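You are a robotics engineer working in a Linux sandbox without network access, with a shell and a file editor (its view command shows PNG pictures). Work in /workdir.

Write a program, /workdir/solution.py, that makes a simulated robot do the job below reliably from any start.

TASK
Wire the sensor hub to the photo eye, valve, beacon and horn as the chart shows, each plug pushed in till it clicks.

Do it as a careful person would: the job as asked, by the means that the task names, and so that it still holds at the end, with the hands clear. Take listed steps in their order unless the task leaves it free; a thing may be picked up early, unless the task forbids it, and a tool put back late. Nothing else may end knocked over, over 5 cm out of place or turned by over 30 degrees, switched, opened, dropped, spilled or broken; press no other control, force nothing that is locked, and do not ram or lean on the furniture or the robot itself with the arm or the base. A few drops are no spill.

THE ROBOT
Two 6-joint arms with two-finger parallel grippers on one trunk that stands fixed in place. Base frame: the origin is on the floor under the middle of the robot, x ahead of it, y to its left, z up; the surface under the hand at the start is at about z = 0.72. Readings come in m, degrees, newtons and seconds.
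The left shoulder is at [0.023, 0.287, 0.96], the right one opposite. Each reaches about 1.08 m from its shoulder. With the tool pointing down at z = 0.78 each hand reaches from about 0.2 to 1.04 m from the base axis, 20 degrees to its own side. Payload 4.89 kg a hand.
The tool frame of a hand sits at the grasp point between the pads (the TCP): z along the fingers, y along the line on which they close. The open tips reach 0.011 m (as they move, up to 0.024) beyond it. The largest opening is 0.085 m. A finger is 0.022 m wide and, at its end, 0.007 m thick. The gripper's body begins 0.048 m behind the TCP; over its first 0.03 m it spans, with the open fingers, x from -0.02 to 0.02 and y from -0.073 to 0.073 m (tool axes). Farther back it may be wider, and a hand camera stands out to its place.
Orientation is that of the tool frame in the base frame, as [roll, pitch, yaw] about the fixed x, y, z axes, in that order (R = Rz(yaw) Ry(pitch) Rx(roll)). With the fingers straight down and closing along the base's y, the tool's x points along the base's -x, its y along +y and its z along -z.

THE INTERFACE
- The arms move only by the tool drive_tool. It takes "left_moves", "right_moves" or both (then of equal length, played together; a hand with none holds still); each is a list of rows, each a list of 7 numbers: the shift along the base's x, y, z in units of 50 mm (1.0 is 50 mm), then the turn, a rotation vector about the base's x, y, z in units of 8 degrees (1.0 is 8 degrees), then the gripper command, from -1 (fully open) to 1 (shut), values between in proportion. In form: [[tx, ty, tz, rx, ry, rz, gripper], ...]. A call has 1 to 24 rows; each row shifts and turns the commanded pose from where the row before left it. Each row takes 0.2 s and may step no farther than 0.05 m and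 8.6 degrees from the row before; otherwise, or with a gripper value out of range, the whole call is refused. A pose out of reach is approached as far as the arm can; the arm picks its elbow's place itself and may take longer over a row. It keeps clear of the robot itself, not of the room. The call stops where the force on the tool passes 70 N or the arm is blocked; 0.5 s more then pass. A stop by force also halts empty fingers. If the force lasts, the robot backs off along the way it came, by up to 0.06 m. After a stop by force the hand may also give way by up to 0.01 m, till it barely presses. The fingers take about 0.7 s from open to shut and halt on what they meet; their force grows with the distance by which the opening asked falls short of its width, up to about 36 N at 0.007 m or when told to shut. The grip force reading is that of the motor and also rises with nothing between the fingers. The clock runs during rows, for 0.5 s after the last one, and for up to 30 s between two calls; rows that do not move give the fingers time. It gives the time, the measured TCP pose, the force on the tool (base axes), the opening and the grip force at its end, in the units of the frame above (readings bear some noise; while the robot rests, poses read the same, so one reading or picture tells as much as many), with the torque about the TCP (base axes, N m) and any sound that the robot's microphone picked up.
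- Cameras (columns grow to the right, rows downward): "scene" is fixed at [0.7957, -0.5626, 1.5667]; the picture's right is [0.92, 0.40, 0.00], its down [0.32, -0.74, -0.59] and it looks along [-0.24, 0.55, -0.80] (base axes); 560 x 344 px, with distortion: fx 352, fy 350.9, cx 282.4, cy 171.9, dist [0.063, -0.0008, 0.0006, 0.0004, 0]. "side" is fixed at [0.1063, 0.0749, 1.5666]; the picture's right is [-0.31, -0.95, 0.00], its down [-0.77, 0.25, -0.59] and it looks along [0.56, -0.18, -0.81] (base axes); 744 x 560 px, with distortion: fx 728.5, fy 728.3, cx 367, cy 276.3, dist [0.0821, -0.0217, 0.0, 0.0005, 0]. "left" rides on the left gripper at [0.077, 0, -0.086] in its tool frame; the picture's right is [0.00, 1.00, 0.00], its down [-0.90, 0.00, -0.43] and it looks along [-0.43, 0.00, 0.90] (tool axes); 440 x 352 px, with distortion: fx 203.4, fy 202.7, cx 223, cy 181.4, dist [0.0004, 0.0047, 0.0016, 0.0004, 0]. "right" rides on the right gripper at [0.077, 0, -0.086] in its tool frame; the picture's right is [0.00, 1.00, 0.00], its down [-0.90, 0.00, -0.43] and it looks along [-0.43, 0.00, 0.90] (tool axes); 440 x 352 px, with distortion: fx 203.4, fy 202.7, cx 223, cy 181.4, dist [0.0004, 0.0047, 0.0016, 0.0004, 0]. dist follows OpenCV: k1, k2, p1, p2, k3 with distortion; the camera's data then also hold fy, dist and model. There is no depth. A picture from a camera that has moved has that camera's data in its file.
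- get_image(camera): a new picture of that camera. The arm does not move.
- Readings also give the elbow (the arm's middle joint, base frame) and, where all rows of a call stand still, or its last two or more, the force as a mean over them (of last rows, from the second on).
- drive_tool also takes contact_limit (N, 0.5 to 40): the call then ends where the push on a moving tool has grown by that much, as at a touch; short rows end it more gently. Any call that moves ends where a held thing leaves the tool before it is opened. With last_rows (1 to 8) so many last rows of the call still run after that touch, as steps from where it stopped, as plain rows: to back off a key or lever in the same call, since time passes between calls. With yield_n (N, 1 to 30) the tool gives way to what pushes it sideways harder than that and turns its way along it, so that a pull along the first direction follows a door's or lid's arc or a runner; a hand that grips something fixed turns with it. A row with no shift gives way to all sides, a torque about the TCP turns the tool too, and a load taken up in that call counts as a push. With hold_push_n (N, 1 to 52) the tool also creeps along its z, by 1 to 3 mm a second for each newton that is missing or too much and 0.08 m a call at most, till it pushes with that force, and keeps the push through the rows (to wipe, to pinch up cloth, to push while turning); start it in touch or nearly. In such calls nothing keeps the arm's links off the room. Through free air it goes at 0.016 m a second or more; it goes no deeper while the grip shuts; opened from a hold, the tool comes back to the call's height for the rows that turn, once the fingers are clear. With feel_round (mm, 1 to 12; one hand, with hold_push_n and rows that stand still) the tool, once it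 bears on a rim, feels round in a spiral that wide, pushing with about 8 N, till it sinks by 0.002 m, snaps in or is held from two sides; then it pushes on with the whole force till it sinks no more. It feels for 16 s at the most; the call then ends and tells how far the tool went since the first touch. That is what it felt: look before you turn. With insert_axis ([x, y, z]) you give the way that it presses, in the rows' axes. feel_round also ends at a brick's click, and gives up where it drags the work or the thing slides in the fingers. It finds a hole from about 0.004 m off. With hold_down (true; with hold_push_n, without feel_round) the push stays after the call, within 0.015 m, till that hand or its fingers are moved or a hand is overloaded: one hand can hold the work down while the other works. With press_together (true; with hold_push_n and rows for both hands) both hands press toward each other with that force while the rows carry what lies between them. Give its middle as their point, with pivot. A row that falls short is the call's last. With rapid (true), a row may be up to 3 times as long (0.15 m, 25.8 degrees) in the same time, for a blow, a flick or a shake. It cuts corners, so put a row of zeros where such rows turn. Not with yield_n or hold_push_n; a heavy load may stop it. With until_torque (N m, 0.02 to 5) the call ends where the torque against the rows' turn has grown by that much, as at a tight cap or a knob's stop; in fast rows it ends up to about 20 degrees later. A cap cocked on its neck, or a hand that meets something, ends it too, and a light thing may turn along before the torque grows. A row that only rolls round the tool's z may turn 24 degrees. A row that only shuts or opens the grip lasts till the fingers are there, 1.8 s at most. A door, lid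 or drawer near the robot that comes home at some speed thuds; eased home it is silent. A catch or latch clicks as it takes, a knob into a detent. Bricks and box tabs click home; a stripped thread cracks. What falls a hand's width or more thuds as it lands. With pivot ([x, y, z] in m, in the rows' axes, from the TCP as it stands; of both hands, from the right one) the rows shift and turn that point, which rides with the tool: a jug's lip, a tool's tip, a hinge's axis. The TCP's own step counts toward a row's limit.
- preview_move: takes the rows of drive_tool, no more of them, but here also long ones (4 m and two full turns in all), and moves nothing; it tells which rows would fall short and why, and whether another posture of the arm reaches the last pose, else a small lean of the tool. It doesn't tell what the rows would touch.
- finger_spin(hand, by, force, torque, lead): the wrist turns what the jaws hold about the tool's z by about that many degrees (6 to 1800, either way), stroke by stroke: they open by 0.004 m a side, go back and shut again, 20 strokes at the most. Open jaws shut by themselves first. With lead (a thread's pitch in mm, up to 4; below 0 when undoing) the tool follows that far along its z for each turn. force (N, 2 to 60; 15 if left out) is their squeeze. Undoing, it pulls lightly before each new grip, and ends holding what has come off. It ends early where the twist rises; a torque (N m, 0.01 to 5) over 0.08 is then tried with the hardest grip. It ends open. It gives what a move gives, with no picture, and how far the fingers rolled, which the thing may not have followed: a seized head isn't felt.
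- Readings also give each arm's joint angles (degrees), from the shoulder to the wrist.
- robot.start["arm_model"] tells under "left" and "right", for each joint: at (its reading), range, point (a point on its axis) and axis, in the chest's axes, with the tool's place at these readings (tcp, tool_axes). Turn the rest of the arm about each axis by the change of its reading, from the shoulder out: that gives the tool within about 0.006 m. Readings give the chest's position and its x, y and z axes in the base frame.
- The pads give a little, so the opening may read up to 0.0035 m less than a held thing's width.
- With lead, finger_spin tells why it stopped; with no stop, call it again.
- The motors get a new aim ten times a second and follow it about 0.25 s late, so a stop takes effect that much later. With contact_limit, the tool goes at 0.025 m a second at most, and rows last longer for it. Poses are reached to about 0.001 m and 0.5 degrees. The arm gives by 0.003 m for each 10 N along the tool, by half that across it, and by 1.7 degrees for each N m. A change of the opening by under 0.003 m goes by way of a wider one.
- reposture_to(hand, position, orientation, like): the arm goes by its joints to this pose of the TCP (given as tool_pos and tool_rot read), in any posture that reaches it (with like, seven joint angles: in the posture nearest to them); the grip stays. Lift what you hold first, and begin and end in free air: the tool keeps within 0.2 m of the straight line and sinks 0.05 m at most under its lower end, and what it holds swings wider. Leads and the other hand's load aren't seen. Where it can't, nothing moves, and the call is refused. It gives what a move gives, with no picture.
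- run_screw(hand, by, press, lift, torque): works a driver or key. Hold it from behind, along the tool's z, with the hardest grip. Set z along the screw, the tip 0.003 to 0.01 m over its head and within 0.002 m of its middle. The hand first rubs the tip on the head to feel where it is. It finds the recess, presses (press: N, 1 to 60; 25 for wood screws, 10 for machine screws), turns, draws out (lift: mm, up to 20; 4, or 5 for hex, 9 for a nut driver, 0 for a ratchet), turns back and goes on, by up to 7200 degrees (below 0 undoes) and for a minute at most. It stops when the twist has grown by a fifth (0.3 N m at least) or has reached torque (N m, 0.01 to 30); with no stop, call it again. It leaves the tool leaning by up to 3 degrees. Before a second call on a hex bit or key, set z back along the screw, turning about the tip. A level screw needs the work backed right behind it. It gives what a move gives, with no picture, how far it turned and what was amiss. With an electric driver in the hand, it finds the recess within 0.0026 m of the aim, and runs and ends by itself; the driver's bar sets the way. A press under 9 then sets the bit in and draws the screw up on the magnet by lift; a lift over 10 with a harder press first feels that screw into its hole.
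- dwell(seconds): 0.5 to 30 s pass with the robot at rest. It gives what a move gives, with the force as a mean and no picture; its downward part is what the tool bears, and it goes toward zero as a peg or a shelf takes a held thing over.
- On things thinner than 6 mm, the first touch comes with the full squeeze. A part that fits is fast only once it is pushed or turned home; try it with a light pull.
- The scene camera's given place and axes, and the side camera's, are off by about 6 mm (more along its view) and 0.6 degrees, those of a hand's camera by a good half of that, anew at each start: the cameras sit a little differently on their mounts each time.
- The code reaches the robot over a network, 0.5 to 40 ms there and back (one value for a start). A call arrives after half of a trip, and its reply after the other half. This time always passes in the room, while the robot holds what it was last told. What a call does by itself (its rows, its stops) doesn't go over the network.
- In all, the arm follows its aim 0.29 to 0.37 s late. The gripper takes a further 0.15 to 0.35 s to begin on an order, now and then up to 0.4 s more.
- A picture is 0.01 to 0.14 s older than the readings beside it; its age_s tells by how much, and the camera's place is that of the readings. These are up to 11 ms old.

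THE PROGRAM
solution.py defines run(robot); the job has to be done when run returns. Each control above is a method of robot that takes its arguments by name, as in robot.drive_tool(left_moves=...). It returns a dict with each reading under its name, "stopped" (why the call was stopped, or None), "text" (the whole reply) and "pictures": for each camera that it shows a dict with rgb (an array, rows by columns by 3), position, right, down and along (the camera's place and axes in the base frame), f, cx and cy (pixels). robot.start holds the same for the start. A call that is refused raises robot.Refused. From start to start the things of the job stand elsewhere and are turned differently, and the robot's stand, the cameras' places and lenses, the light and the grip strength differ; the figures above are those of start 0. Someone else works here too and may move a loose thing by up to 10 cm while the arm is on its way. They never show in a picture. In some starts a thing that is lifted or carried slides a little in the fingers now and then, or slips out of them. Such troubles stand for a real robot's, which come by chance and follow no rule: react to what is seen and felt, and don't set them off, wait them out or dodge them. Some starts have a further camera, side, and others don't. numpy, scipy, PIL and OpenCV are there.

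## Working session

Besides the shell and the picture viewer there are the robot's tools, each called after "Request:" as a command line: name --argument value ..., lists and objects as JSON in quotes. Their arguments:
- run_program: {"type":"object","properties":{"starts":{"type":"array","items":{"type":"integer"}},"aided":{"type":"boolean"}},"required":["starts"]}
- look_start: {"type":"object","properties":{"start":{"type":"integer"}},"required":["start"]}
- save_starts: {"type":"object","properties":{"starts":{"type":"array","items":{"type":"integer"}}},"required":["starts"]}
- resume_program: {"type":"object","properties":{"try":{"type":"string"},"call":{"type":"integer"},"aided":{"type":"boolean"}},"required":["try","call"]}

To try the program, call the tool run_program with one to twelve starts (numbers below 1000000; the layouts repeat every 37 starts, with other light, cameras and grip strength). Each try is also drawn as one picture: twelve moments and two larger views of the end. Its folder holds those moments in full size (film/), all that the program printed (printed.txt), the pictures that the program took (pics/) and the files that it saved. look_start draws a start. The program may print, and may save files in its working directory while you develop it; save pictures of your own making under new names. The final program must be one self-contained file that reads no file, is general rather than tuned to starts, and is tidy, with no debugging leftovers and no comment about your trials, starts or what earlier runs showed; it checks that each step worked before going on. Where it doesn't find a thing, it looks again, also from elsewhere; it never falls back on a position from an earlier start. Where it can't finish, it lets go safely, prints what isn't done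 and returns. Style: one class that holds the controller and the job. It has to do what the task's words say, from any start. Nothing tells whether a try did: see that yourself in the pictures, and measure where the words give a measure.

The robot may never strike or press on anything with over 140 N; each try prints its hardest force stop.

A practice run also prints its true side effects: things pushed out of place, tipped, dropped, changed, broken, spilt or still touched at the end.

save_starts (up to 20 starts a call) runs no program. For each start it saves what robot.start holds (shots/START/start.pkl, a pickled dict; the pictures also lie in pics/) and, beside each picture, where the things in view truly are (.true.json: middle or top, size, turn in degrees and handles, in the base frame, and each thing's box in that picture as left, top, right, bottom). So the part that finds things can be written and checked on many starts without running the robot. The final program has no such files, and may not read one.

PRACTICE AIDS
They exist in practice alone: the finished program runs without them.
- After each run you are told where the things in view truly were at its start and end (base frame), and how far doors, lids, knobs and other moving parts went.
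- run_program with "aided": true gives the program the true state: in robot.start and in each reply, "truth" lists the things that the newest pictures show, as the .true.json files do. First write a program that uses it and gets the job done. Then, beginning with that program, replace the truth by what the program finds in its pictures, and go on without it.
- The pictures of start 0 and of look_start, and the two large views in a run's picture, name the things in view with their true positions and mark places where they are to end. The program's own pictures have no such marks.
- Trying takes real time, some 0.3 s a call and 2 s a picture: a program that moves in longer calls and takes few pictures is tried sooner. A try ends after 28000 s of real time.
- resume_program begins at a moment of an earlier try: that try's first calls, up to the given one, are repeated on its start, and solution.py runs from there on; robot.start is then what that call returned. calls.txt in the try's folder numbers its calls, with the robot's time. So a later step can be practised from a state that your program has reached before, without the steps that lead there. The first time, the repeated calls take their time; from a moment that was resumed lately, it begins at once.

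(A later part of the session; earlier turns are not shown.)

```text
margin 0.18726357795664672 [22.9, 33.7, 0.0, 79.2, 116.7, 81.0, -66.8]
drive 30.0 [ 199.78 -149.59  209.64] [0.5 0.6 0.3] 0.0853  []
VIEW 9
margin 0.01879838891736363 [17.8, 63.4, 0.0, 24.7, 91.1, 80.7, -72.0]
drive 31.1 [ 215.87 -143.47  213.44] [-0.1 -1.   0. ] 0.0853  []
VIEW 10
margin -1.3441213814413544e-05 [18.1, 73.8, 0.0, 3.0, 79.8, 81.8, -71.7]
drive 34.9 [ 219.71 -100.77  159.94] [-0.4 -0.3  0. ] 0.0853  []
VIEW 11
margin 0.0063928113253653995 [23.8, 72.9, 0.0, 14.5, 96.6, 94.1, 23.5]

start 4: the program ran to its end; ended at 34 s after 23 calls; force stops 0; side effects: none; picture: runs/008_start4/film.png
truly, at the start (base frame, m): lead with red plugs middle [0.762, 0.017, 0.727]; red plug middle [0.591, 0.163, 0.727], turned 53.0 degrees; red plug middle [0.926, -0.137, 0.727], turned 45.0 degrees; lead with green plugs middle [0.669, -0.176, 0.723]; green plug middle [0.828, -0.334, 0.727], turned 56.0 degrees; green plug middle [0.509, -0.018, 0.727], turned -124.0 degrees; lead with white plugs middle [0.668, 0.049, 0.723]; white plug middle [0.509, 0.208, 0.727], turned 41.0 degrees; white plug middle [0.836, -0.098, 0.727], turned -125.0 degrees; lead with blue plugs middle [0.703, -0.074, 0.723]; blue plug middle [0.882, -0.209, 0.727], turned 54.0 degrees; blue plug middle [0.523, 0.062, 0.727], turned 52.0 degrees
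truly, at the end (base frame, m): lead with red plugs middle [0.762, 0.017, 0.727]; red plug middle [0.591, 0.163, 0.727], turned 53.0 degrees; red plug middle [0.926, -0.137, 0.727], turned 45.0 degrees; lead with green plugs middle [0.669, -0.176, 0.723]; green plug middle [0.828, -0.334, 0.727], turned 56.0 degrees; green plug middle [0.509, -0.018, 0.727], turned -124.0 degrees; lead with white plugs middle [0.668, 0.049, 0.723]; white plug middle [0.509, 0.208, 0.727], turned 41.0 degrees; white plug middle [0.836, -0.098, 0.727], turned -125.0 degrees; lead with blue plugs middle [0.703, -0.074, 0.723]; blue plug middle [0.882, -0.209, 0.727], turned 54.0 degrees; blue plug middle [0.523, 0.062, 0.727], turned 52.0 degrees; clamp plate middle [0.912, -0.417, 0.726], turned -45.0 degrees; new nozzle middle [1.1, -0.47, 0.75], turned -45.0 degrees; wing nut middle [1.015, -0.527, 0.733], turned -45.0 degrees; worn nozzle middle [1.17, -0.4, 0.75], turned -45.0 degrees
(np.float32(3.6938238), array([0.76, 0.04, 0.72]), -44)
drive 3.9 [-578.13  -29.72  461.  ] [-0.01 -0.71  0.4 ] 0.0852  []
drive 6.4 [   2.21 -102.51  203.4 ] [-0.08 -0.49  0.4 ] 0.0853  []
VIEW 1
fit 8 0.010049486679673428 [0.75 0.05 0.72] -44.69591968045527 [-0.01  2.69 -2.    2.16 -1.72 -2.32]
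drive 9.4 [132.16 -24.41 141.14] [-0.43 -0.28 -0.4 ] 0.0853  []
VIEW 2
fit 12 0.0160200754678372 [0.75 0.05 0.72] -44.819694233809194 [-2.17  2.29 -2.99  0.98  0.05 -3.61]
drive 12.7 [169.83 -40.41 127.3 ] [ 0.35 -0.21 -0.9 ] 0.0853  []
VIEW 3
fit 15 0.0476294716464076 [0.75 0.05 0.72] -44.94522148386419 [-1.93  1.81 -2.72  2.75  1.02 -4.73]
drive 15.4 [ -0.05 -38.6  115.82] [-0.71  0.28 -1.1 ] 0.0853  []
VIEW 4
fit 21 0.10024712270963032 [0.75 0.05 0.72] -44.98414348507065 [-1.89  2.7  -3.71  4.12  0.44 -6.31]
drive 18.3 [-135.05  -21.66  141.75] [-0.14 -0.14 -0.2 ] 0.0853  []
VIEW 5
fit 25 0.10953103082543952 [0.75 0.05 0.72] -45.03460800426519 [-2.16  1.73 -3.19  5.15  0.77 -7.08]
drive 21.5 [-173.46  -35.    125.11] [ 0.   -0.42  0.8 ] 0.0853  []
VIEW 6
fit 28 0.12440742394827481 [0.75 0.05 0.72] -45.02070176671197 [-2.23  1.73 -3.21  4.86  0.68 -6.7 ]
{'eye': [-250.2, 0.1, 30.0], 'valve': [-160.0, -0.1, 30.2], 'port 1': [-63.1, 0.0, 30.0], 'port 2': [-20.9, -0.1, 30.1], 'port 3': [21.1, 0.1, 30.0], 'port 4': [63.0, -0.0, 30.0], 'beacon': [160.2, 0.2, 29.8], 'horn': [249.9, -0.1, 29.9]}
RESULT True [754.15  45.56 719.79] -45.02070176671197 [-2.23  1.73 -3.21  4.86  0.68 -6.7 ]
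drive 24.4 [-198.14 -148.85  208.91] [ 0.28 -0.57 -0.1 ] 0.0853  []
VIEW 7
margin 0.26637754246277623 [36.0, 24.8, 0.0, 95.3, 130.0, 88.4, -8.9]
drive 26.6 [   0.2  -150.41  209.81] [-0.28 -0.    0.6 ] 0.0853  []
VIEW 8
margin 0.2486455358731129 [18.6, 26.7, 0.0, 91.9, 127.6, 85.5, -26.1]
drive 28.7 [ 199.32 -152.17  212.21] [ 0.35 -0.21 -0.1 ] 0.0853  []
VIEW 9
margin 0.17571656450098538 [4.3, 35.7, 0.0, 76.6, 119.9, 83.4, -40.3]
drive 30.7 [ 340.16 -102.2   239.21] [0.57 0.57 0.3 ] 0.0853  []
VIEW 10
margin 0.015403177023923909 [1.2, 61.9, 0.0, 22.2, 84.2, 89.9, -43.9]
drive 34.5 [219.6  -98.07 157.21] [ 0.28 -0.28  0.9 ] 0.0853  []
VIEW 11
margin 0.11457699702358504 [10.1, 48.7, 0.0, 61.5, 115.8, 98.0, 54.6]

start 8: the program ran to its end; ended at 33 s after 23 calls; force stops 0; side effects: none; picture: runs/008_start8/film.png
truly, at the start (base frame, m): lead with red plugs middle [0.775, -0.118, 0.723]; red plug middle [0.576, -0.016, 0.727], turned -120.0 degrees; red plug middle [0.971, -0.226, 0.727], turned -120.0 degrees; lead with green plugs middle [0.783, -0.16, 0.725]; green plug middle [0.882, -0.362, 0.727], turned -156.0 degrees; green plug middle [0.675, 0.037, 0.727], turned -154.0 degrees; lead with white plugs middle [0.698, -0.012, 0.724]; white plug middle [0.523, 0.123, 0.727], turned 30.0 degrees; white plug middle [0.84, -0.178, 0.728], turned -32.0 degrees; lead with blue plugs middle [0.578, -0.057, 0.723]; blue plug middle [0.74, -0.213, 0.727], turned 47.0 degrees; blue plug middle [0.414, 0.098, 0.727], turned 46.0 degrees; wiring chart middle [0.912, 0.127, 0.853], turned -24.0 degrees
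truly, at the end (base frame, m): lead with red plugs middle [0.775, -0.118, 0.723]; red plug middle [0.576, -0.016, 0.727], turned -120.0 degrees; red plug middle [0.971, -0.226, 0.727], turned -120.0 degrees; lead with green plugs middle [0.783, -0.16, 0.725]; green plug middle [0.882, -0.362, 0.727], turned -156.0 degrees; green plug middle [0.675, 0.037, 0.727], turned -154.0 degrees; lead with white plugs middle [0.698, -0.012, 0.724]; white plug middle [0.523, 0.123, 0.727], turned 30.0 degrees; white plug middle [0.84, -0.178, 0.728], turned -32.0 degrees; lead with blue plugs middle [0.578, -0.057, 0.723]; blue plug middle [0.74, -0.213, 0.727], turned 47.0 degrees; blue plug middle [0.414, 0.098, 0.727], turned 46.0 degrees; clamp plate middle [0.877, -0.453, 0.726], turned -45.0 degrees; wiring chart middle [0.912, 0.127, 0.853], turned -24.0 degrees; new nozzle middle [1.064, -0.506, 0.75], turned -45.0 degrees; wing nut middle [0.979, -0.562, 0.733], turned -45.0 degrees
(np.float32(3.7377229), array([0.72, 0.01, 0.72]), -44)
drive 4.0 [-566.95   15.42  460.  ] [0.57 0.27 0.9 ] 0.0851  []
drive 6.5 [  -0.94 -104.86  201.2 ] [0.08 0.49 0.3 ] 0.085  []
VIEW 1
fit 8 0.012304100411284631 [0.72 0.01 0.72] -44.68546068020701 [-0.    1.31 -0.97  1.01  1.69  2.27]
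drive 9.3 [135.62 -21.97 141.81] [-1.13  0.71  0.2 ] 0.085  []
VIEW 2
fit 12 0.0187831402256132 [0.72 0.01 0.72] -44.64226311166861 [-0.3  -0.53 -2.97  2.27  1.14  2.65]
drive 12.5 [170.1  -40.44 127.05] [-0.14  0.43 -0.2 ] 0.085  []
VIEW 3
fit 15 0.02865618843856153 [0.72 0.01 0.72] -44.95337502639898 [ 1.77 -1.6  -3.76  4.99  6.22 -0.23]
drive 15.2 [ -1.73 -37.19 113.36] [-0.07  0.5  -0.3 ] 0.085  []
VIEW 4
fit 21 0.03367410605998653 [0.72 0.01 0.72] -45.02652242213889 [ 1.9  -1.32 -4.25  6.54  6.43 -1.21]
drive 17.8 [-132.61  -22.13  143.04] [0.35 0.21 0.2 ] 0.085  []
VIEW 5
fit 25 0.05864732452412581 [0.72 0.01 0.72] -45.00359755754324 [ 1.8  -1.82 -4.02  6.67  6.67 -1.26]
drive 21.0 [-171.62  -37.31  128.14] [-0.42  0.57 -0.2 ] 0.085  []
VIEW 6
fit 28 0.07436113520098495 [0.72 0.01 0.72] -45.004765959615156 [ 1.8  -1.88 -4.15  6.68  6.5  -1.31]
{'eye': [-249.9, 0.1, 30.1], 'valve': [-160.0, 0.0, 30.0], 'port 1': [-63.1, -0.0, 30.1], 'port 2': [-21.0, -0.2, 30.2], 'port 3': [21.0, 0.1, 29.9], 'port 4': [62.9, 0.0, 29.9], 'beacon': [160.0, 0.1, 29.8], 'horn': [250.1, -0.0, 29.8]}
RESULT True [716.84  10.92 720.13] -45.004765959615156 [ 1.8  -1.88 -4.15  6.68  6.5  -1.31]
drive 23.8 [-200.19 -150.18  209.97] [0.28 0.28 0.7 ] 0.085  []
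VIEW 7
margin 0.31561637131875964 [35.5, 18.4, 0.0, 104.4, 132.7, 88.2, -9.2]
drive 25.8 [   0.56 -150.51  207.67] [-0.57  0.71  0.  ] 0.085  []
VIEW 8
margin 0.2965279474169106 [16.5, 20.8, 0.0, 100.9, 130.6, 85.3, -28.2]
drive 27.9 [ 198.55 -151.21  210.57] [-1.13  0.99  0.3 ] 0.085  []
VIEW 9
margin 0.21848155171632222 [1.8, 30.1, 0.0, 85.9, 123.3, 83.2, -42.9]
drive 29.8 [ 340.32 -100.49  239.27] [-0.64  0.64  0.4 ] 0.085  []
VIEW 10
margin 0.05276052827727462 [-1.0, 51.7, 0.0, 41.3, 92.8, 90.1, -46.1]
drive 33.5 [219.33 -98.6  161.47] [-0.57  0.42  0.8 ] 0.085  []
VIEW 11
margin 0.16031729569058117 [8.0, 42.0, 0.0, 73.1, 121.0, 97.9, 52.5]

start 12: the program ran to its end; ended at 34 s after 23 calls; force stops 0; side effects: none; picture: runs/008_start12/film.png
truly, at the start (base frame, m): lead with red plugs middle [0.717, -0.053, 0.723]; red plug middle [0.569, 0.116, 0.727], turned -121.0 degrees; red plug middle [0.865, -0.222, 0.727], turned -144.0 degrees; lead with green plugs middle [0.596, -0.059, 0.723]; green plug middle [0.768, -0.203, 0.727], turned 61.0 degrees; green plug middle [0.423, 0.085, 0.727], turned -120.0 degrees; lead with white plugs middle [0.717, 0.065, 0.723]; white plug middle [0.527, 0.186, 0.727], turned 34.0 degrees; white plug middle [0.907, -0.054, 0.727], turned -127.0 degrees; lead with blue plugs middle [0.66, 0.149, 0.726]; blue plug middle [0.692, -0.062, 0.727], turned 172.0 degrees; blue plug middle [0.527, 0.318, 0.727], turned -128.0 degrees; wiring chart middle [0.902, 0.26, 0.853], turned -54.0 degrees
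truly, at the end (base frame, m): lead with red plugs middle [0.717, -0.053, 0.723]; red plug middle [0.569, 0.116, 0.727], turned -121.0 degrees; red plug middle [0.865, -0.222, 0.727], turned -144.0 degrees; lead with green plugs middle [0.596, -0.059, 0.723]; green plug middle [0.768, -0.203, 0.727], turned 61.0 degrees; green plug middle [0.423, 0.085, 0.727], turned -120.0 degrees; lead with white plugs middle [0.717, 0.065, 0.723]; white plug middle [0.527, 0.186, 0.727], turned 34.0 degrees; white plug middle [0.907, -0.054, 0.727], turned -127.0 degrees; lead with blue plugs middle [0.66, 0.149, 0.726]; blue plug middle [0.692, -0.062, 0.727], turned 172.0 degrees; blue plug middle [0.527, 0.318, 0.727], turned -128.0 degrees; clamp plate middle [0.912, -0.346, 0.726], turned -45.0 degrees; wiring chart middle [0.902, 0.26, 0.853], turned -54.0 degrees
(np.float32(3.666896), array([0.75, 0.13, 0.72]), -42)
drive 3.8 [-506.06  -64.42  459.6 ] [ 0.76 -0.39  0.5 ] 0.0851  []
drive 6.3 [   0.5  -103.64  201.6 ] [1.02 0.51 0.3 ] 0.0851  []
VIEW 1
fit 3 0.008673493544111892 [0.72 0.14 0.72] -45.291454711725265 [ 0.   -0.63  0.47 -0.49  0.07  0.1 ]
drive 9.0 [133.14 -23.35 142.5 ] [0.85 0.29 0.2 ] 0.0851  []
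VIEW 2
fit 5 0.023536635688585123 [0.72 0.15 0.72] -45.13623431953616 [0.31 0.63 1.45 0.72 0.55 0.9 ]
drive 12.2 [170.81 -40.85 127.31] [-0.28  0.28  0.7 ] 0.0851  []
VIEW 3
fit 6 0.018588183192786212 [0.72 0.15 0.72] -45.25552625171588 [-1.02  1.19  4.16  2.42 -0.38  0.77]
drive 14.9 [ -0.82 -36.07 111.7 ] [-0.99 -0.99  0.  ] 0.0851  []
VIEW 4
fit 9 0.02647518647746032 [0.72 0.15 0.72] -45.125562732934604 [-1.64  1.57  4.07  1.09 -3.08  1.22]
drive 17.7 [-132.69  -24.18  143.51] [0.49 0.64 0.9 ] 0.0851  []
VIEW 5
fit 10 0.028939748381653165 [0.72 0.15 0.72] -45.26880642501407 [-1.73  1.29  4.28  1.4  -2.64  0.85]
drive 20.9 [-172.38  -37.17  128.36] [-0.    0.42 -0.4 ] 0.0851  []
VIEW 6
fit 10 0.028939815112944123 [0.72 0.15 0.72] -45.26880644715376 [-1.73  1.29  4.28  1.4  -2.64  0.85]
{'eye': [-250.0, 0.0, 30.0], 'valve': [-160.0, -0.0, 30.0], 'port 1': [-63.0, -0.0, 30.0], 'port 2': [-21.0, 0.0, 29.9], 'port 3': [21.0, -0.1, 30.0], 'port 4': [63.0, 0.0, 30.0], 'beacon': [160.0, 0.0, 30.0], 'horn': [250.0, 0.0, 30.0]}
RESULT False [722.13 146.3  719.94] -45.26880644715376 [-1.73  1.29  4.28  1.4  -2.64  0.85]
drive 23.6 [-199.72 -150.02  210.16] [-0.92 -0.36 -0.5 ] 0.0851  []
VIEW 7
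margin 0.2076037202913168 [44.9, 32.0, 0.0, 83.6, 125.6, 90.0, 0.3]
drive 25.8 [   0.25 -148.94  209.56] [-0.57  0.7  -0.1 ] 0.0851  []
VIEW 8
margin 0.21670419936753582 [28.0, 30.8, 0.0, 85.5, 125.8, 87.1, -16.4]
drive 27.9 [ 199.3  -149.06  209.86] [0.49 0.21 0.8 ] 0.0851  []
VIEW 9
margin 0.17155135224456375 [12.9, 36.5, 0.0, 75.7, 120.7, 84.7, -31.3]
drive 29.9 [340.99 -99.4  239.96] [-0.42 -0.    0.4 ] 0.0851  []
VIEW 10
margin 0.02074826610708269 [8.1, 59.9, 0.0, 25.8, 85.8, 90.0, -36.5]
drive 33.7 [ 220.57 -100.6   160.26] [-0.35  0.07 -0.5 ] 0.0851  []
VIEW 11
margin 0.10674172129776249 [17.6, 49.4, 0.0, 59.3, 113.4, 98.8, 62.2]

start 14: the program ran to its end; ended at 33 s after 23 calls; force stops 0; side effects: none; picture: runs/008_start14/film.png
truly, at the start (base frame, m): lead with red plugs middle [0.823, 0.005, 0.725]; red plug middle [0.715, 0.203, 0.727], turned 29.0 degrees; red plug middle [0.937, -0.188, 0.727], turned 30.0 degrees; lead with green plugs middle [0.684, -0.041, 0.723]; green plug middle [0.842, -0.201, 0.727], turned 55.0 degrees; green plug middle [0.526, 0.119, 0.727], turned -124.0 degrees; lead with white plugs middle [0.721, 0.132, 0.723]; white plug middle [0.547, 0.273, 0.727], turned 26.0 degrees; white plug middle [0.896, -0.01, 0.727], turned -162.0 degrees; lead with blue plugs middle [0.716, 0.111, 0.725]; blue plug middle [0.817, -0.088, 0.727], turned -150.0 degrees; blue plug middle [0.605, 0.306, 0.727], turned -143.0 degrees; clamp plate middle [0.983, -0.346, 0.726], turned -45.0 degrees; wiring chart middle [1.052, 0.243, 0.853], turned -52.0 degrees
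truly, at the end (base frame, m): lead with red plugs middle [0.823, 0.005, 0.725]; red plug middle [0.715, 0.203, 0.727], turned 29.0 degrees; red plug middle [0.937, -0.188, 0.727], turned 30.0 degrees; lead with green plugs middle [0.684, -0.041, 0.723]; green plug middle [0.842, -0.201, 0.727], turned 55.0 degrees; green plug middle [0.526, 0.119, 0.727], turned -124.0 degrees; lead with white plugs middle [0.721, 0.132, 0.723]; white plug middle [0.547, 0.273, 0.727], turned 26.0 degrees; white plug middle [0.896, -0.01, 0.727], turned -162.0 degrees; lead with blue plugs middle [0.716, 0.111, 0.725]; blue plug middle [0.817, -0.088, 0.727], turned -150.0 degrees; blue plug middle [0.605, 0.306, 0.727], turned -143.0 degrees; clamp plate middle [0.983, -0.346, 0.726], turned -45.0 degrees; wiring chart middle [1.052, 0.243, 0.853], turned -52.0 degrees; new nozzle middle [1.17, -0.4, 0.75], turned -45.0 degrees; wing nut middle [1.085, -0.456, 0.733], turned -45.0 degrees
(np.float32(3.6843107), array([0.83, 0.11, 0.72]), -44)
drive 4.1 [-575.11 -124.11  461.3 ] [ 0.14 -0.14  0.3 ] 0.085  []
drive 6.5 [  -1.77 -103.43  200.8 ] [-0.29 -0.14 -0.5 ] 0.0853  []
VIEW 1
fit 8 0.008575320849094 [0.82 0.12 0.72] -44.93689429925162 [ 0.01 -1.76  1.31 -1.4  -0.39 -0.51]
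drive 9.4 [133.32 -22.57 144.05] [-0.35 -0.07  0.5 ] 0.0853  []
VIEW 2
fit 12 0.04918568984760381 [0.82 0.12 0.72] -45.02194470132347 [-1.25 -0.55  2.76 -0.74  0.41 -1.75]
drive 12.5 [172.2  -41.74 127.88] [-1.06 -0.5   0.  ] 0.0853  []
VIEW 3
fit 15 0.04661158696920758 [0.82 0.12 0.72] -45.190101194204296 [-0.87 -0.83  3.32  0.83  1.2  -3.61]
drive 15.1 [  0.44 -37.32 112.47] [ 0.22 -1.2  -0.3 ] 0.0853  []
VIEW 4
fit 21 0.09654068276057073 [0.82 0.12 0.72] -44.98412637329738 [-1.31 -0.51  3.44 -1.89 -0.91 -1.99]
drive 17.8 [-133.25  -22.27  143.01] [-0.64  0.5  -0.7 ] 0.0853  []
VIEW 5
fit 25 0.10274803637683758 [0.82 0.12 0.72] -44.94037204838866 [-1.19 -0.18  3.25 -2.4  -1.03 -1.56]
drive 21.1 [-171.74  -37.59  128.37] [-0.21  0.07  0.5 ] 0.0853  []
VIEW 6
fit 28 0.12325304043161675 [0.82 0.12 0.72] -44.97862860764169 [-0.92 -0.13  3.19 -1.97 -0.54 -2.04]
{'eye': [-250.0, 0.1, 30.1], 'valve': [-160.0, -0.2, 30.4], 'port 1': [-63.1, -0.0, 30.1], 'port 2': [-21.1, -0.1, 30.0], 'port 3': [21.0, 0.1, 29.8], 'port 4': [63.0, 0.0, 30.0], 'beacon': [160.1, 0.1, 29.9], 'horn': [250.0, -0.1, 29.9]}
RESULT True [822.84 116.25 720.59] -44.97862860764169 [-0.92 -0.13  3.19 -1.97 -0.54 -2.04]
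drive 23.9 [-200.8  -149.12  210.11] [-0.   -0.57 -0.2 ] 0.0853  []
VIEW 7
margin 0.1702185224638455 [37.6, 36.8, 0.0, 75.4, 122.1, 88.8, -7.6]
drive 26.0 [   0.94 -150.4   208.31] [-0.14 -0.28 -0.4 ] 0.0853  []
VIEW 8
margin 0.15575955868636604 [22.1, 38.9, 0.0, 72.0, 120.1, 86.2, -22.4]
drive 28.1 [ 200.91 -148.63  210.91] [ 0.5   0.64 -0.4 ] 0.0853  []
VIEW 9
margin 0.08774573884893211 [9.2, 48.8, 0.0, 53.7, 110.6, 84.2, -35.3]
drive 29.5 [ 281.46 -122.15  229.01] [0.14 0.42 0.3 ] 0.0853  []
VIEW 10
margin 0.0011184282093520403 [6.8, 71.1, 0.0, 6.1, 80.8, 87.2, -37.9]
drive 33.2 [ 220.23 -100.77  158.01] [-0.35  0.07  0.7 ] 0.0853  []
VIEW 11
margin 0.02726606075014326 [13.7, 65.0, 0.0, 29.6, 99.7, 98.2, 58.1]

start 19: the program ran to its end; ended at 34 s after 23 calls; force stops 0; side effects: none; picture: runs/008_start19/film.png
truly, at the start (base frame, m): lead with red plugs middle [0.748, -0.056, 0.724]; red plug middle [0.639, 0.133, 0.727], turned 178.0 degrees; red plug middle [0.899, -0.22, 0.727], turned -140.0 degrees; lead with green plugs middle [0.649, -0.173, 0.724]; green plug middle [0.79, -0.348, 0.727], turned -141.0 degrees; green plug middle [0.503, -0.002, 0.728], turned -134.0 degrees; lead with white plugs middle [0.627, 0.028, 0.725]; white plug middle [0.557, 0.189, 0.727], turned -132.0 degrees; white plug middle [0.497, -0.039, 0.728], turned 89.0 degrees; lead with blue plugs middle [0.642, 0.011, 0.729]; blue plug middle [0.846, -0.07, 0.727], turned 75.0 degrees; blue plug middle [0.494, 0.166, 0.727], turned 27.0 degrees; clamp plate middle [0.912, -0.417, 0.726], turned -45.0 degrees; wiring chart middle [0.904, 0.248, 0.853], turned -40.0 degrees
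truly, at the end (base frame, m): lead with red plugs middle [0.748, -0.056, 0.724]; red plug middle [0.639, 0.133, 0.727], turned 178.0 degrees; red plug middle [0.899, -0.22, 0.727], turned -140.0 degrees; lead with green plugs middle [0.649, -0.173, 0.724]; green plug middle [0.79, -0.348, 0.727], turned -141.0 degrees; green plug middle [0.503, -0.002, 0.728], turned -134.0 degrees; lead with white plugs middle [0.627, 0.028, 0.725]; white plug middle [0.557, 0.189, 0.727], turned -132.0 degrees; white plug middle [0.497, -0.039, 0.728], turned 89.0 degrees; lead with blue plugs middle [0.642, 0.011, 0.729]; blue plug middle [0.846, -0.07, 0.727], turned 75.0 degrees; blue plug middle [0.494, 0.166, 0.727], turned 27.0 degrees; clamp plate middle [0.912, -0.417, 0.726], turned -45.0 degrees; new nozzle middle [1.1, -0.47, 0.75], turned -45.0 degrees; wing nut middle [1.015, -0.527, 0.733], turned -45.0 degrees; worn nozzle middle [1.17, -0.4, 0.75], turned -45.0 degrees
(np.float32(3.6185424), array([0.76, 0.03, 0.72]), -44)
drive 4.0 [-577.76  -20.6   458.6 ] [ 0.15  0.42 -1.  ] 0.0854  []
drive 6.7 [  -0.24 -105.01  202.2 ] [-0.34  0.78 -1.1 ] 0.0853  []
VIEW 1
fit 8 0.011790418028666549 [0.76 0.05 0.72] -44.992111463035194 [ 0.   -0.63  0.47 -0.57  1.42  1.9 ]
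drive 9.6 [134.77 -23.56 142.8 ] [-0.35  0.07 -0.4 ] 0.0853  []
VIEW 2
fit 12 0.020187629932998392 [0.75 0.05 0.72] -44.89696465095463 [ 0.61 -2.29 -1.21  0.66 -0.01  2.87]
drive 12.8 [169.41 -40.54 126.89] [-0.28 -0.57  0.5 ] 0.0853  []
VIEW 3
fit 15 0.027512353180622732 [0.75 0.05 0.72] -44.98572416634562 [ 0.86 -2.34 -0.86  1.12  0.29  1.81]
drive 15.4 [ -0.52 -34.85 112.16] [ 0.35  0.92 -1.  ] 0.0853  []
VIEW 4
fit 21 0.05082308729331488 [0.75 0.05 0.72] -45.00987631578326 [ 0.96 -1.77 -1.59  2.51 -0.01  0.89]
drive 18.2 [-134.28  -23.3   142.73] [-0.21  0.21  0.5 ] 0.0853  []
VIEW 5
fit 25 0.08190704491315395 [0.75 0.05 0.72] -45.008443845702644 [ 1.01 -1.99 -1.54  2.76  0.42  1.02]
drive 21.4 [-171.36  -37.07  129.32] [-0.28 -0.   -0.1 ] 0.0853  []
VIEW 6
fit 28 0.09535386386160258 [0.75 0.05 0.72] -44.99803043325136 [ 0.96 -1.97 -1.52  2.57  0.44  1.37]
{'eye': [-249.8, 0.1, 30.1], 'valve': [-159.9, -0.1, 30.2], 'port 1': [-63.1, 0.1, 30.0], 'port 2': [-21.0, 0.1, 30.0], 'port 3': [21.0, -0.0, 30.0], 'port 4': [62.9, -0.1, 30.1], 'beacon': [160.0, 0.0, 29.9], 'horn': [249.9, -0.0, 29.8]}
RESULT True [753.6   45.88 721.12] -44.99803043325136 [ 0.96 -1.97 -1.52  2.57  0.44  1.37]
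drive 24.1 [-200.7  -148.05  209.98] [-0.42  0.14  0.3 ] 0.0853  []
VIEW 7
margin 0.2652308694545753 [36.4, 24.7, 0.0, 95.1, 129.8, 88.7, -8.4]
drive 26.5 [  -0.52 -149.26  210.48] [-0.42  0.85  0.8 ] 0.0853  []
VIEW 8
margin 0.24627943616505377 [18.8, 26.7, 0.0, 91.5, 127.0, 85.5, -25.8]
drive 28.6 [ 198.89 -148.28  210.08] [-0.49 -0.21 -0.3 ] 0.0853  []
VIEW 9
margin 0.17309525977070694 [4.6, 36.1, 0.0, 76.0, 119.7, 83.4, -39.9]
drive 30.5 [ 337.55 -100.97  237.38] [-0.57 -0.14  0.7 ] 0.0853  []
VIEW 10
margin 0.01609031963851748 [1.4, 61.6, 0.0, 22.7, 84.4, 89.8, -43.6]
drive 34.2 [ 224.84 -100.69  162.78] [-0.07  0.07  0.3 ] 0.0853  []
VIEW 11
margin 0.11388691787277028 [9.7, 48.2, 0.0, 61.2, 115.2, 98.1, 54.3]

start 20: the program ran to its end; ended at 34 s after 23 calls; force stops 0; side effects: none; picture: runs/008_start20/film.png
truly, at the start (base frame, m): lead with red plugs middle [0.692, -0.402, 0.723]; red plug middle [0.685, -0.177, 0.727], turned -15.0 degrees; red plug middle [0.698, -0.627, 0.727], turned 178.0 degrees; lead with green plugs middle [0.64, -0.485, 0.723]; green plug middle [0.589, -0.703, 0.727], turned 20.0 degrees; green plug middle [0.7, -0.268, 0.727], turned 148.0 degrees; lead with white plugs middle [0.613, -0.374, 0.724]; white plug middle [0.598, -0.151, 0.727], turned 3.0 degrees; white plug middle [0.659, -0.594, 0.728], turned 10.0 degrees; lead with blue plugs middle [0.521, -0.472, 0.723]; blue plug middle [0.478, -0.692, 0.727], turned -10.0 degrees; blue plug middle [0.563, -0.251, 0.727], turned -12.0 degrees; clamp plate middle [0.5, -0.84, 0.726], turned -90.0 degrees
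truly, at the end (base frame, m): lead with red plugs middle [0.692, -0.402, 0.723]; red plug middle [0.685, -0.177, 0.727], turned -15.0 degrees; red plug middle [0.698, -0.627, 0.727], turned 178.0 degrees; lead with green plugs middle [0.64, -0.485, 0.723]; green plug middle [0.589, -0.703, 0.727], turned 20.0 degrees; green plug middle [0.7, -0.268, 0.727], turned 148.0 degrees; lead with white plugs middle [0.613, -0.374, 0.724]; white plug middle [0.598, -0.151, 0.727], turned 3.0 degrees; white plug middle [0.659, -0.594, 0.728], turned 10.0 degrees; lead with blue plugs middle [0.521, -0.472, 0.723]; blue plug middle [0.478, -0.692, 0.727], turned -10.0 degrees; blue plug middle [0.563, -0.251, 0.727], turned -12.0 degrees; clamp plate middle [0.5, -0.84, 0.726], turned -90.0 degrees; new nozzle middle [0.595, -1.01, 0.75], turned -90.0 degrees; wiring chart middle [0.961, -0.392, 0.853], turned -107.0 degrees; wing nut middle [0.495, -0.99, 0.733], turned -90.0 degrees
(np.float32(3.6282632), array([ 0.73, -0.42,  0.72]), -88)
drive 4.5 [-848.62 -367.72  460.9 ] [-0.12 -0.5  -0.4 ] 0.0854  []
drive 7.1 [  -0.82 -104.55  200.2 ] [-0.27  0.81 -0.7 ] 0.0852  []
VIEW 1
fit 8 0.007048059952930113 [ 0.72 -0.41  0.72] -90.18957166495132 [ 0.    0.31 -0.23  0.34 -1.8  -2.44]
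drive 10.0 [132.72 -23.38 143.2 ] [-1.1 -0.4  0.1] 0.0852  []
VIEW 2
fit 12 0.014096407130804137 [ 0.72 -0.4   0.72] -89.9546988963583 [ 3.71 -0.21 -0.6   0.4  -5.44 -0.1 ]
drive 13.2 [171.36 -39.98 128.28] [-0.  -0.8 -0.7] 0.0852  []
VIEW 3
fit 15 0.01909065132338534 [ 0.72 -0.4   0.72] -90.06675070784206 [ 4.4   0.17 -0.07 -0.82 -4.79 -1.6 ]
drive 15.6 [ -0.41 -38.16 112.05] [0.1 1.2 0.5] 0.0852  []
VIEW 4
fit 21 0.04572507832916346 [ 0.72 -0.4   0.72] -89.97924037316275 [ 4.25  0.66 -0.31 -2.08 -5.91 -0.92]
drive 18.4 [-133.3   -20.7   145.57] [ 0.4 -0.2  0.4] 0.0852  []
VIEW 5
fit 25 0.04823608606911994 [ 0.72 -0.4   0.72] -90.03177144023967 [ 4.16  0.4  -0.15 -1.46 -5.91 -1.33]
drive 21.6 [-172.55  -39.62  126.  ] [-1.   0.6  0. ] 0.0852  []
VIEW 6
fit 28 0.06334265764795416 [ 0.72 -0.4   0.72] -90.04718253363416 [ 4.28  0.55 -0.07 -1.45 -5.46 -1.31]
{'eye': [-250.2, 0.1, 29.9], 'valve': [-160.1, -0.1, 30.0], 'port 1': [-63.0, -0.0, 30.0], 'port 2': [-20.9, -0.0, 30.0], 'port 3': [21.1, -0.1, 30.0], 'port 4': [63.1, 0.0, 30.0], 'beacon': [160.1, 0.1, 29.9], 'horn': [250.0, -0.0, 30.0]}
RESULT True [ 715.73 -400.48  719.62] -90.04718253363416 [ 4.28  0.55 -0.07 -1.45 -5.46 -1.31]
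drive 24.6 [-197.35 -153.39  208.68] [ 0.1  0.5 -0.2] 0.0852  []
VIEW 7
margin 0.38111720290069256 [10.0, 10.1, 0.0, 115.7, 135.6, 91.9, 9.9]
drive 26.6 [  -0.56 -145.13  206.98] [0.5 1.  0.4] 0.0852  []
VIEW 8
margin 0.41911303584855036 [-14.1, 5.0, 0.0, 121.9, 136.7, 87.6, -13.9]
drive 28.7 [ 199.55 -152.56  213.38] [1.  0.5 0.1] 0.0852  []
VIEW 9
margin 0.3915618253264891 [-37.0, 7.5, 0.0, 117.4, 132.9, 84.0, -36.5]
drive 30.6 [ 341.41 -100.25  238.98] [-0.7 -0.3 -0.1] 0.0852  []
VIEW 10
margin 0.23711166094254876 [-42.2, 22.9, 0.0, 89.7, 112.6, 89.9, -42.1]
drive 34.3 [ 217.41 -100.95  159.28] [-0.3  0.7 -0.3] 0.0852  []
VIEW 11
margin 0.3335539040947141 [-29.2, 21.5, 0.0, 107.5, 133.9, 98.7, 60.6]

start 24: the program ran to its end; ended at 34 s after 23 calls; force stops 0; side effects: none; picture: runs/008_start24/film.png
truly, at the start (base frame, m): lead with red plugs middle [0.73, -0.057, 0.726]; red plug middle [0.602, 0.129, 0.727], turned -144.0 degrees; red plug middle [0.852, -0.245, 0.727], turned -144.0 degrees; lead with green plugs middle [0.648, -0.169, 0.723]; green plug middle [0.784, -0.348, 0.727], turned 48.0 degrees; green plug middle [0.511, 0.009, 0.727], turned -132.0 degrees; lead with white plugs middle [0.764, -0.034, 0.725]; white plug middle [0.623, 0.13, 0.729], turned 43.0 degrees; white plug middle [0.946, -0.164, 0.727], turned 57.0 degrees; lead with blue plugs middle [0.669, 0.024, 0.726]; blue plug middle [0.836, -0.124, 0.727], turned -134.0 degrees; blue plug middle [0.479, 0.141, 0.727], turned -117.0 degrees
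truly, at the end (base frame, m): lead with red plugs middle [0.73, -0.057, 0.726]; red plug middle [0.602, 0.129, 0.727], turned -144.0 degrees; red plug middle [0.852, -0.245, 0.727], turned -144.0 degrees; lead with green plugs middle [0.648, -0.169, 0.723]; green plug middle [0.784, -0.348, 0.727], turned 48.0 degrees; green plug middle [0.511, 0.009, 0.727], turned -132.0 degrees; lead with white plugs middle [0.764, -0.034, 0.725]; white plug middle [0.623, 0.13, 0.729], turned 43.0 degrees; white plug middle [0.946, -0.164, 0.727], turned 57.0 degrees; lead with blue plugs middle [0.669, 0.024, 0.726]; blue plug middle [0.836, -0.124, 0.727], turned -134.0 degrees; blue plug middle [0.479, 0.141, 0.727], turned -117.0 degrees; clamp plate middle [0.912, -0.417, 0.726], turned -45.0 degrees; wiring chart middle [0.97, 0.194, 0.853], turned -38.0 degrees; new nozzle middle [1.1, -0.47, 0.75], turned -45.0 degrees; wing nut middle [1.015, -0.527, 0.733], turned -45.0 degrees
(np.float32(3.6318266), array([0.75, 0.05, 0.72]), -42)
drive 4.7 [-550.97   -3.93  459.1 ] [-0.13 -1.06 -0.1 ] 0.0853  []
drive 7.1 [  -0.41 -103.38  203.8 ] [ 0.57  0.11 -0.1 ] 0.0851  []
VIEW 1
fit 8 0.01465341068378555 [0.75 0.04 0.72] -44.894748274177594 [-0.   -0.19  0.14 -0.25  1.26  1.71]
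drive 9.8 [131.65 -25.75 142.24] [ 0.35 -0.64 -0.9 ] 0.0851  []
VIEW 2
fit 12 0.049707852113895834 [0.75 0.04 0.72] -44.849004374860726 [-0.18 -1.42 -0.56  2.7   0.85  2.31]
drive 12.9 [173.76 -37.39 125.81] [ 0.14 -0.28  0.2 ] 0.0851  []
VIEW 3
fit 15 0.07950105676594593 [0.75 0.05 0.72] -45.030499506396815 [ 0.69 -0.52  0.71  0.97  0.82 -0.47]
drive 15.6 [ -0.42 -36.96 113.78] [-0.49 -0.21  0.2 ] 0.0851  []
VIEW 4
fit 21 0.06110259304338316 [0.75 0.05 0.72] -44.99471752644862 [ 0.72 -0.17  0.46  0.66  0.53 -0.23]
drive 18.3 [-134.91  -23.39  142.83] [-0.35  0.64 -0.6 ] 0.0851  []
VIEW 5
fit 25 0.10469726031850343 [0.75 0.05 0.72] -45.026403749456236 [ 0.88 -0.    0.3   1.04  0.74 -0.07]
drive 21.5 [-172.69  -38.81  128.95] [-0.21  0.49  0.4 ] 0.0851  []
VIEW 6
fit 28 0.12339832044515686 [0.75 0.05 0.72] -45.006445208015464 [ 0.73 -0.1   0.39  0.82  0.62  0.38]
{'eye': [-250.1, 0.1, 29.9], 'valve': [-160.0, -0.1, 30.0], 'port 1': [-63.0, 0.2, 29.8], 'port 2': [-20.9, 0.2, 29.8], 'port 3': [21.1, -0.2, 30.2], 'port 4': [63.0, -0.3, 30.3], 'beacon': [159.9, -0.1, 30.2], 'horn': [249.9, 0.2, 29.8]}
RESULT True [753.09  45.57 720.23] -45.006445208015464 [ 0.73 -0.1   0.39  0.82  0.62  0.38]
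drive 24.1 [-201.03 -150.54  209.17] [0.35 0.5  0.2 ] 0.0851  []
VIEW 7
margin 0.26720286704736307 [36.4, 24.5, 0.0, 95.5, 129.8, 88.7, -8.5]
drive 26.2 [  -1.06 -150.66  211.57] [-0.21  0.21 -0.1 ] 0.0851  []
VIEW 8
margin 0.24834796469344333 [18.8, 26.4, 0.0, 91.9, 127.2, 85.8, -25.9]
drive 28.2 [ 202.02 -148.79  207.47] [ 0.42 -0.14 -0.8 ] 0.0851  []
VIEW 9
margin 0.17306330282587212 [4.4, 36.4, 0.0, 76.0, 120.0, 83.7, -40.2]
drive 30.0 [ 336.79 -100.41  239.97] [-0.07 -0.21  0.5 ] 0.0851  []
VIEW 10
margin 0.01592040804059114 [1.4, 61.5, 0.0, 22.6, 84.2, 89.8, -43.5]
drive 33.7 [221.67 -99.3  163.27] [ 0.   -0.57 -0.1 ] 0.0851  []
VIEW 11
margin 0.11540349763530877 [10.0, 48.0, 0.0, 61.8, 115.8, 98.1, 54.6]

start 31: the program ran to its end; ended at 33 s after 23 calls; force stops 0; side effects: none; picture: runs/008_start31/film.png
truly, at the start (base frame, m): lead with red plugs middle [0.745, 0.092, 0.725]; red plug middle [0.635, 0.287, 0.727], turned 37.0 degrees; red plug middle [0.866, -0.098, 0.727], turned 37.0 degrees; lead with green plugs middle [0.666, -0.04, 0.723]; green plug middle [0.819, -0.205, 0.727], turned 53.0 degrees; green plug middle [0.513, 0.124, 0.727], turned -126.0 degrees; lead with white plugs middle [0.695, 0.162, 0.723]; white plug middle [0.52, 0.302, 0.727], turned -101.0 degrees; white plug middle [0.867, 0.018, 0.727], turned -138.0 degrees; lead with blue plugs middle [0.724, 0.175, 0.725]; blue plug middle [0.842, -0.013, 0.727], turned 22.0 degrees; blue plug middle [0.574, 0.341, 0.727], turned 42.0 degrees; wiring chart middle [0.816, 0.396, 0.853], turned -40.0 degrees
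truly, at the end (base frame, m): lead with red plugs middle [0.745, 0.092, 0.725]; red plug middle [0.635, 0.287, 0.727], turned 37.0 degrees; red plug middle [0.866, -0.098, 0.727], turned 37.0 degrees; lead with green plugs middle [0.666, -0.04, 0.723]; green plug middle [0.819, -0.205, 0.727], turned 53.0 degrees; green plug middle [0.513, 0.124, 0.727], turned -126.0 degrees; lead with white plugs middle [0.695, 0.162, 0.723]; white plug middle [0.52, 0.302, 0.727], turned -101.0 degrees; white plug middle [0.867, 0.018, 0.727], turned -138.0 degrees; lead with blue plugs middle [0.724, 0.175, 0.725]; blue plug middle [0.842, -0.013, 0.727], turned 22.0 degrees; blue plug middle [0.574, 0.341, 0.727], turned 42.0 degrees; clamp plate middle [0.912, -0.276, 0.726], turned -45.0 degrees; wiring chart middle [0.816, 0.396, 0.853], turned -40.0 degrees; wing nut middle [1.015, -0.385, 0.733], turned -45.0 degrees; new nozzle middle [1.1, -0.329, 0.75], turned -45.0 degrees
(np.float32(3.566772), array([0.75, 0.2 , 0.72]), -42)
drive 3.9 [-454.17 -118.75  458.9 ] [-0.39  0.73 -0.1 ] 0.0852  []
drive 6.7 [  -1.22 -103.97  202.6 ] [ 0.77 -0.11  0.1 ] 0.0852  []
VIEW 1
fit 3 0.0079551140048631 [0.72 0.21 0.72] -44.652024480787055 [ 0.    0.49 -0.36  0.38 -0.02 -0.03]
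drive 9.3 [133.21 -22.59 142.75] [-0.28  0.43  0.1 ] 0.0852  []
VIEW 2
fit 5 0.0784475492337658 [0.72 0.21 0.72] -44.576111182085036 [ 2.48  1.29  0.48  2.96 -3.12  0.56]
drive 12.4 [171.59 -41.22 126.82] [0.07 0.35 0.2 ] 0.0852  []
VIEW 3
fit 6 0.0676198764926786 [0.72 0.22 0.72] -44.81165437606184 [ 2.26  2.12  2.79  2.76 -3.51 -1.7 ]
drive 15.0 [  0.41 -36.02 110.59] [0.71 0.7  0.2 ] 0.0852  []
VIEW 4
fit 9 0.04595827302258004 [0.72 0.22 0.72] -45.03992027233587 [ 1.65  1.58  1.82  7.81 -7.1  -6.81]
drive 17.7 [-131.4   -23.82  143.73] [-0.35 -0.07  0.3 ] 0.0852  []
VIEW 5
fit 10 0.04201956873019995 [0.72 0.22 0.72] -44.96367823393245 [ 1.53  1.39  1.97  7.82 -7.25 -7.06]
drive 20.7 [-172.69  -38.29  128.51] [0.57 0.71 0.9 ] 0.0852  []
VIEW 6
fit 10 0.04201955996782342 [0.72 0.22 0.72] -44.96367813382466 [ 1.53  1.39  1.97  7.82 -7.25 -7.06]
{'eye': [-250.0, -0.0, 30.0], 'valve': [-160.0, -0.0, 30.0], 'port 1': [-63.0, 0.0, 30.0], 'port 2': [-21.0, -0.0, 30.1], 'port 3': [21.0, 0.0, 30.0], 'port 4': [63.0, -0.0, 30.0], 'beacon': [160.0, 0.0, 30.0], 'horn': [250.0, 0.0, 30.0]}
RESULT False [722.94 215.96 720.49] -44.96367813382466 [ 1.53  1.39  1.97  7.82 -7.25 -7.06]
drive 23.3 [-198.92 -150.13  210.71] [ 0.64 -0.07  0.5 ] 0.0852  []
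VIEW 7
margin 0.15220119146534694 [48.6, 39.3, 0.0, 71.2, 120.7, 90.6, 3.4]
drive 25.4 [  -0.72 -151.32  209.01] [0.21 0.07 0.1 ] 0.0852  []
VIEW 8
margin 0.1734534267727722 [32.9, 36.5, 0.0, 76.1, 122.3, 88.0, -12.0]
drive 27.5 [ 200.66 -149.89  211.41] [-0.35  0.21 -0.2 ] 0.0852  []
VIEW 9
margin 0.13974969942151216 [18.0, 40.8, 0.0, 68.0, 117.8, 85.5, -26.8]
drive 29.2 [335.12 -99.7  240.01] [ 0.21 -0.35 -0.5 ] 0.0852  []
VIEW 10
margin 0.0005184311162569344 [12.9, 71.2, 0.0, 3.3, 75.0, 89.9, -32.0]
drive 32.9 [ 221.2  -102.95  157.61] [0.21 0.07 0.7 ] 0.0852  []
VIEW 11
margin 0.0738035971725366 [22.3, 55.0, 0.0, 49.0, 108.1, 99.8, 67.0]

start 35: the program ran to its end; ended at 34 s after 23 calls; force stops 0; side effects: none; picture: runs/008_start35/film.png
truly, at the start (base frame, m): lead with red plugs middle [0.692, 0.069, 0.724]; red plug middle [0.542, 0.237, 0.727], turned 41.0 degrees; red plug middle [0.843, -0.098, 0.727], turned 44.0 degrees; lead with green plugs middle [0.647, -0.137, 0.723]; green plug middle [0.841, -0.25, 0.727], turned 77.0 degrees; green plug middle [0.453, -0.024, 0.727], turned -100.0 degrees; lead with white plugs middle [0.639, 0.033, 0.723]; white plug middle [0.472, 0.183, 0.727], turned -126.0 degrees; white plug middle [0.805, -0.12, 0.727], turned -133.0 degrees; lead with blue plugs middle [0.65, -0.054, 0.726]; blue plug middle [0.858, -0.07, 0.729], turned 60.0 degrees; blue plug middle [0.478, 0.075, 0.727], turned 32.0 degrees; clamp plate middle [0.877, -0.382, 0.726], turned -45.0 degrees; wiring chart middle [0.833, 0.323, 0.853], turned -62.0 degrees; wing nut middle [0.979, -0.491, 0.733], turned -45.0 degrees
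truly, at the end (base frame, m): lead with red plugs middle [0.692, 0.069, 0.724]; red plug middle [0.542, 0.237, 0.727], turned 41.0 degrees; red plug middle [0.843, -0.098, 0.727], turned 44.0 degrees; lead with green plugs middle [0.647, -0.137, 0.723]; green plug middle [0.841, -0.25, 0.727], turned 77.0 degrees; green plug middle [0.453, -0.024, 0.727], turned -100.0 degrees; lead with white plugs middle [0.639, 0.033, 0.723]; white plug middle [0.472, 0.183, 0.727], turned -126.0 degrees; white plug middle [0.805, -0.12, 0.727], turned -133.0 degrees; lead with blue plugs middle [0.65, -0.054, 0.726]; blue plug middle [0.858, -0.07, 0.729], turned 60.0 degrees; blue plug middle [0.478, 0.075, 0.727], turned 32.0 degrees; clamp plate middle [0.877, -0.382, 0.726], turned -45.0 degrees; new nozzle middle [1.064, -0.435, 0.75], turned -45.0 degrees; wing nut middle [0.979, -0.491, 0.733], turned -45.0 degrees; worn nozzle middle [1.135, -0.364, 0.75], turned -45.0 degrees
(np.float32(3.8712935), array([0.72, 0.09, 0.72]), -42)
drive 3.9 [-505.74  -12.46  462.2 ] [ 0.48 -0.24  0.5 ] 0.0851  []
drive 6.7 [   1.23 -101.77  203.5 ] [0.59 0.39 1.  ] 0.0854  []
VIEW 1
fit 8 0.00788450201227614 [0.71 0.08 0.72] -44.604462082775235 [-0.   -0.02  0.02 -0.05  0.49  0.66]
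drive 9.4 [129.74 -21.69 140.69] [ 0.22  0.78 -0.6 ] 0.0854  []
VIEW 2
fit 12 0.024726376815719982 [0.72 0.08 0.72] -44.71253974599363 [-2.08  0.28  0.68  1.75  2.17 -0.51]
drive 12.6 [174.01 -42.71 127.62] [ 0.28  0.14 -0.5 ] 0.0854  []
VIEW 3
fit 15 0.049573439177930376 [0.72 0.08 0.72] -45.018931726441735 [ 0.01 -0.12  0.56  2.66  6.29 -3.67]
drive 15.2 [  0.7  -36.14 111.77] [0.07 0.21 0.5 ] 0.0854  []
VIEW 4
fit 21 0.03787597981616111 [0.72 0.08 0.72] -44.98493717036468 [-0.04 -0.28  0.85  1.73  6.25 -3.06]
drive 17.8 [-134.49  -23.05  142.87] [0.5  0.49 0.9 ] 0.0854  []
VIEW 5
fit 25 0.05307550097807587 [0.72 0.08 0.72] -44.99346109091025 [-0.15 -0.58  1.02  2.    6.29 -3.29]
drive 21.0 [-171.3   -38.55  129.74] [0.14 0.28 0.3 ] 0.0854  []
VIEW 6
fit 28 0.0803545466900055 [0.72 0.08 0.72] -45.02544880935312 [ 0.04 -0.59  0.88  2.36  6.53 -3.62]
{'eye': [-250.1, 0.1, 29.9], 'valve': [-160.0, -0.0, 30.0], 'port 1': [-63.1, 0.1, 30.0], 'port 2': [-21.0, -0.1, 30.0], 'port 3': [21.0, -0.1, 29.9], 'port 4': [63.0, -0.0, 30.0], 'beacon': [160.0, 0.0, 30.0], 'horn': [250.1, 0.1, 30.0]}
RESULT True [716.58  80.57 719.46] -45.02544880935312 [ 0.04 -0.59  0.88  2.36  6.53 -3.62]
drive 23.7 [-200.97 -151.87  210.44] [-0.64 -0.35 -0.2 ] 0.0854  []
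VIEW 7
margin 0.2657529055638821 [41.0, 24.7, 0.0, 95.2, 130.1, 89.4, -3.9]
drive 25.8 [   2.11 -148.24  211.24] [ 0.64  1.06 -0.7 ] 0.0854  []
VIEW 8
margin 0.2587307666198774 [22.7, 25.4, 0.0, 93.9, 128.7, 86.2, -22.0]
drive 27.9 [ 197.91 -151.06  208.74] [0.28 0.   0.7 ] 0.0854  []
VIEW 9
margin 0.20129387354120276 [7.6, 32.7, 0.0, 82.2, 122.8, 83.8, -37.0]
drive 29.8 [ 340.51 -100.29  240.74] [ 0.49  0.35 -0.9 ] 0.0854  []
VIEW 10
margin 0.04125726853566258 [3.7, 54.2, 0.0, 36.7, 90.9, 89.8, -41.4]
drive 33.5 [218.74 -99.92 159.54] [-0.78  0.35 -1.  ] 0.0854  []
VIEW 11
margin 0.13868502108214187 [13.3, 45.0, 0.0, 67.8, 118.2, 98.6, 57.9]
```

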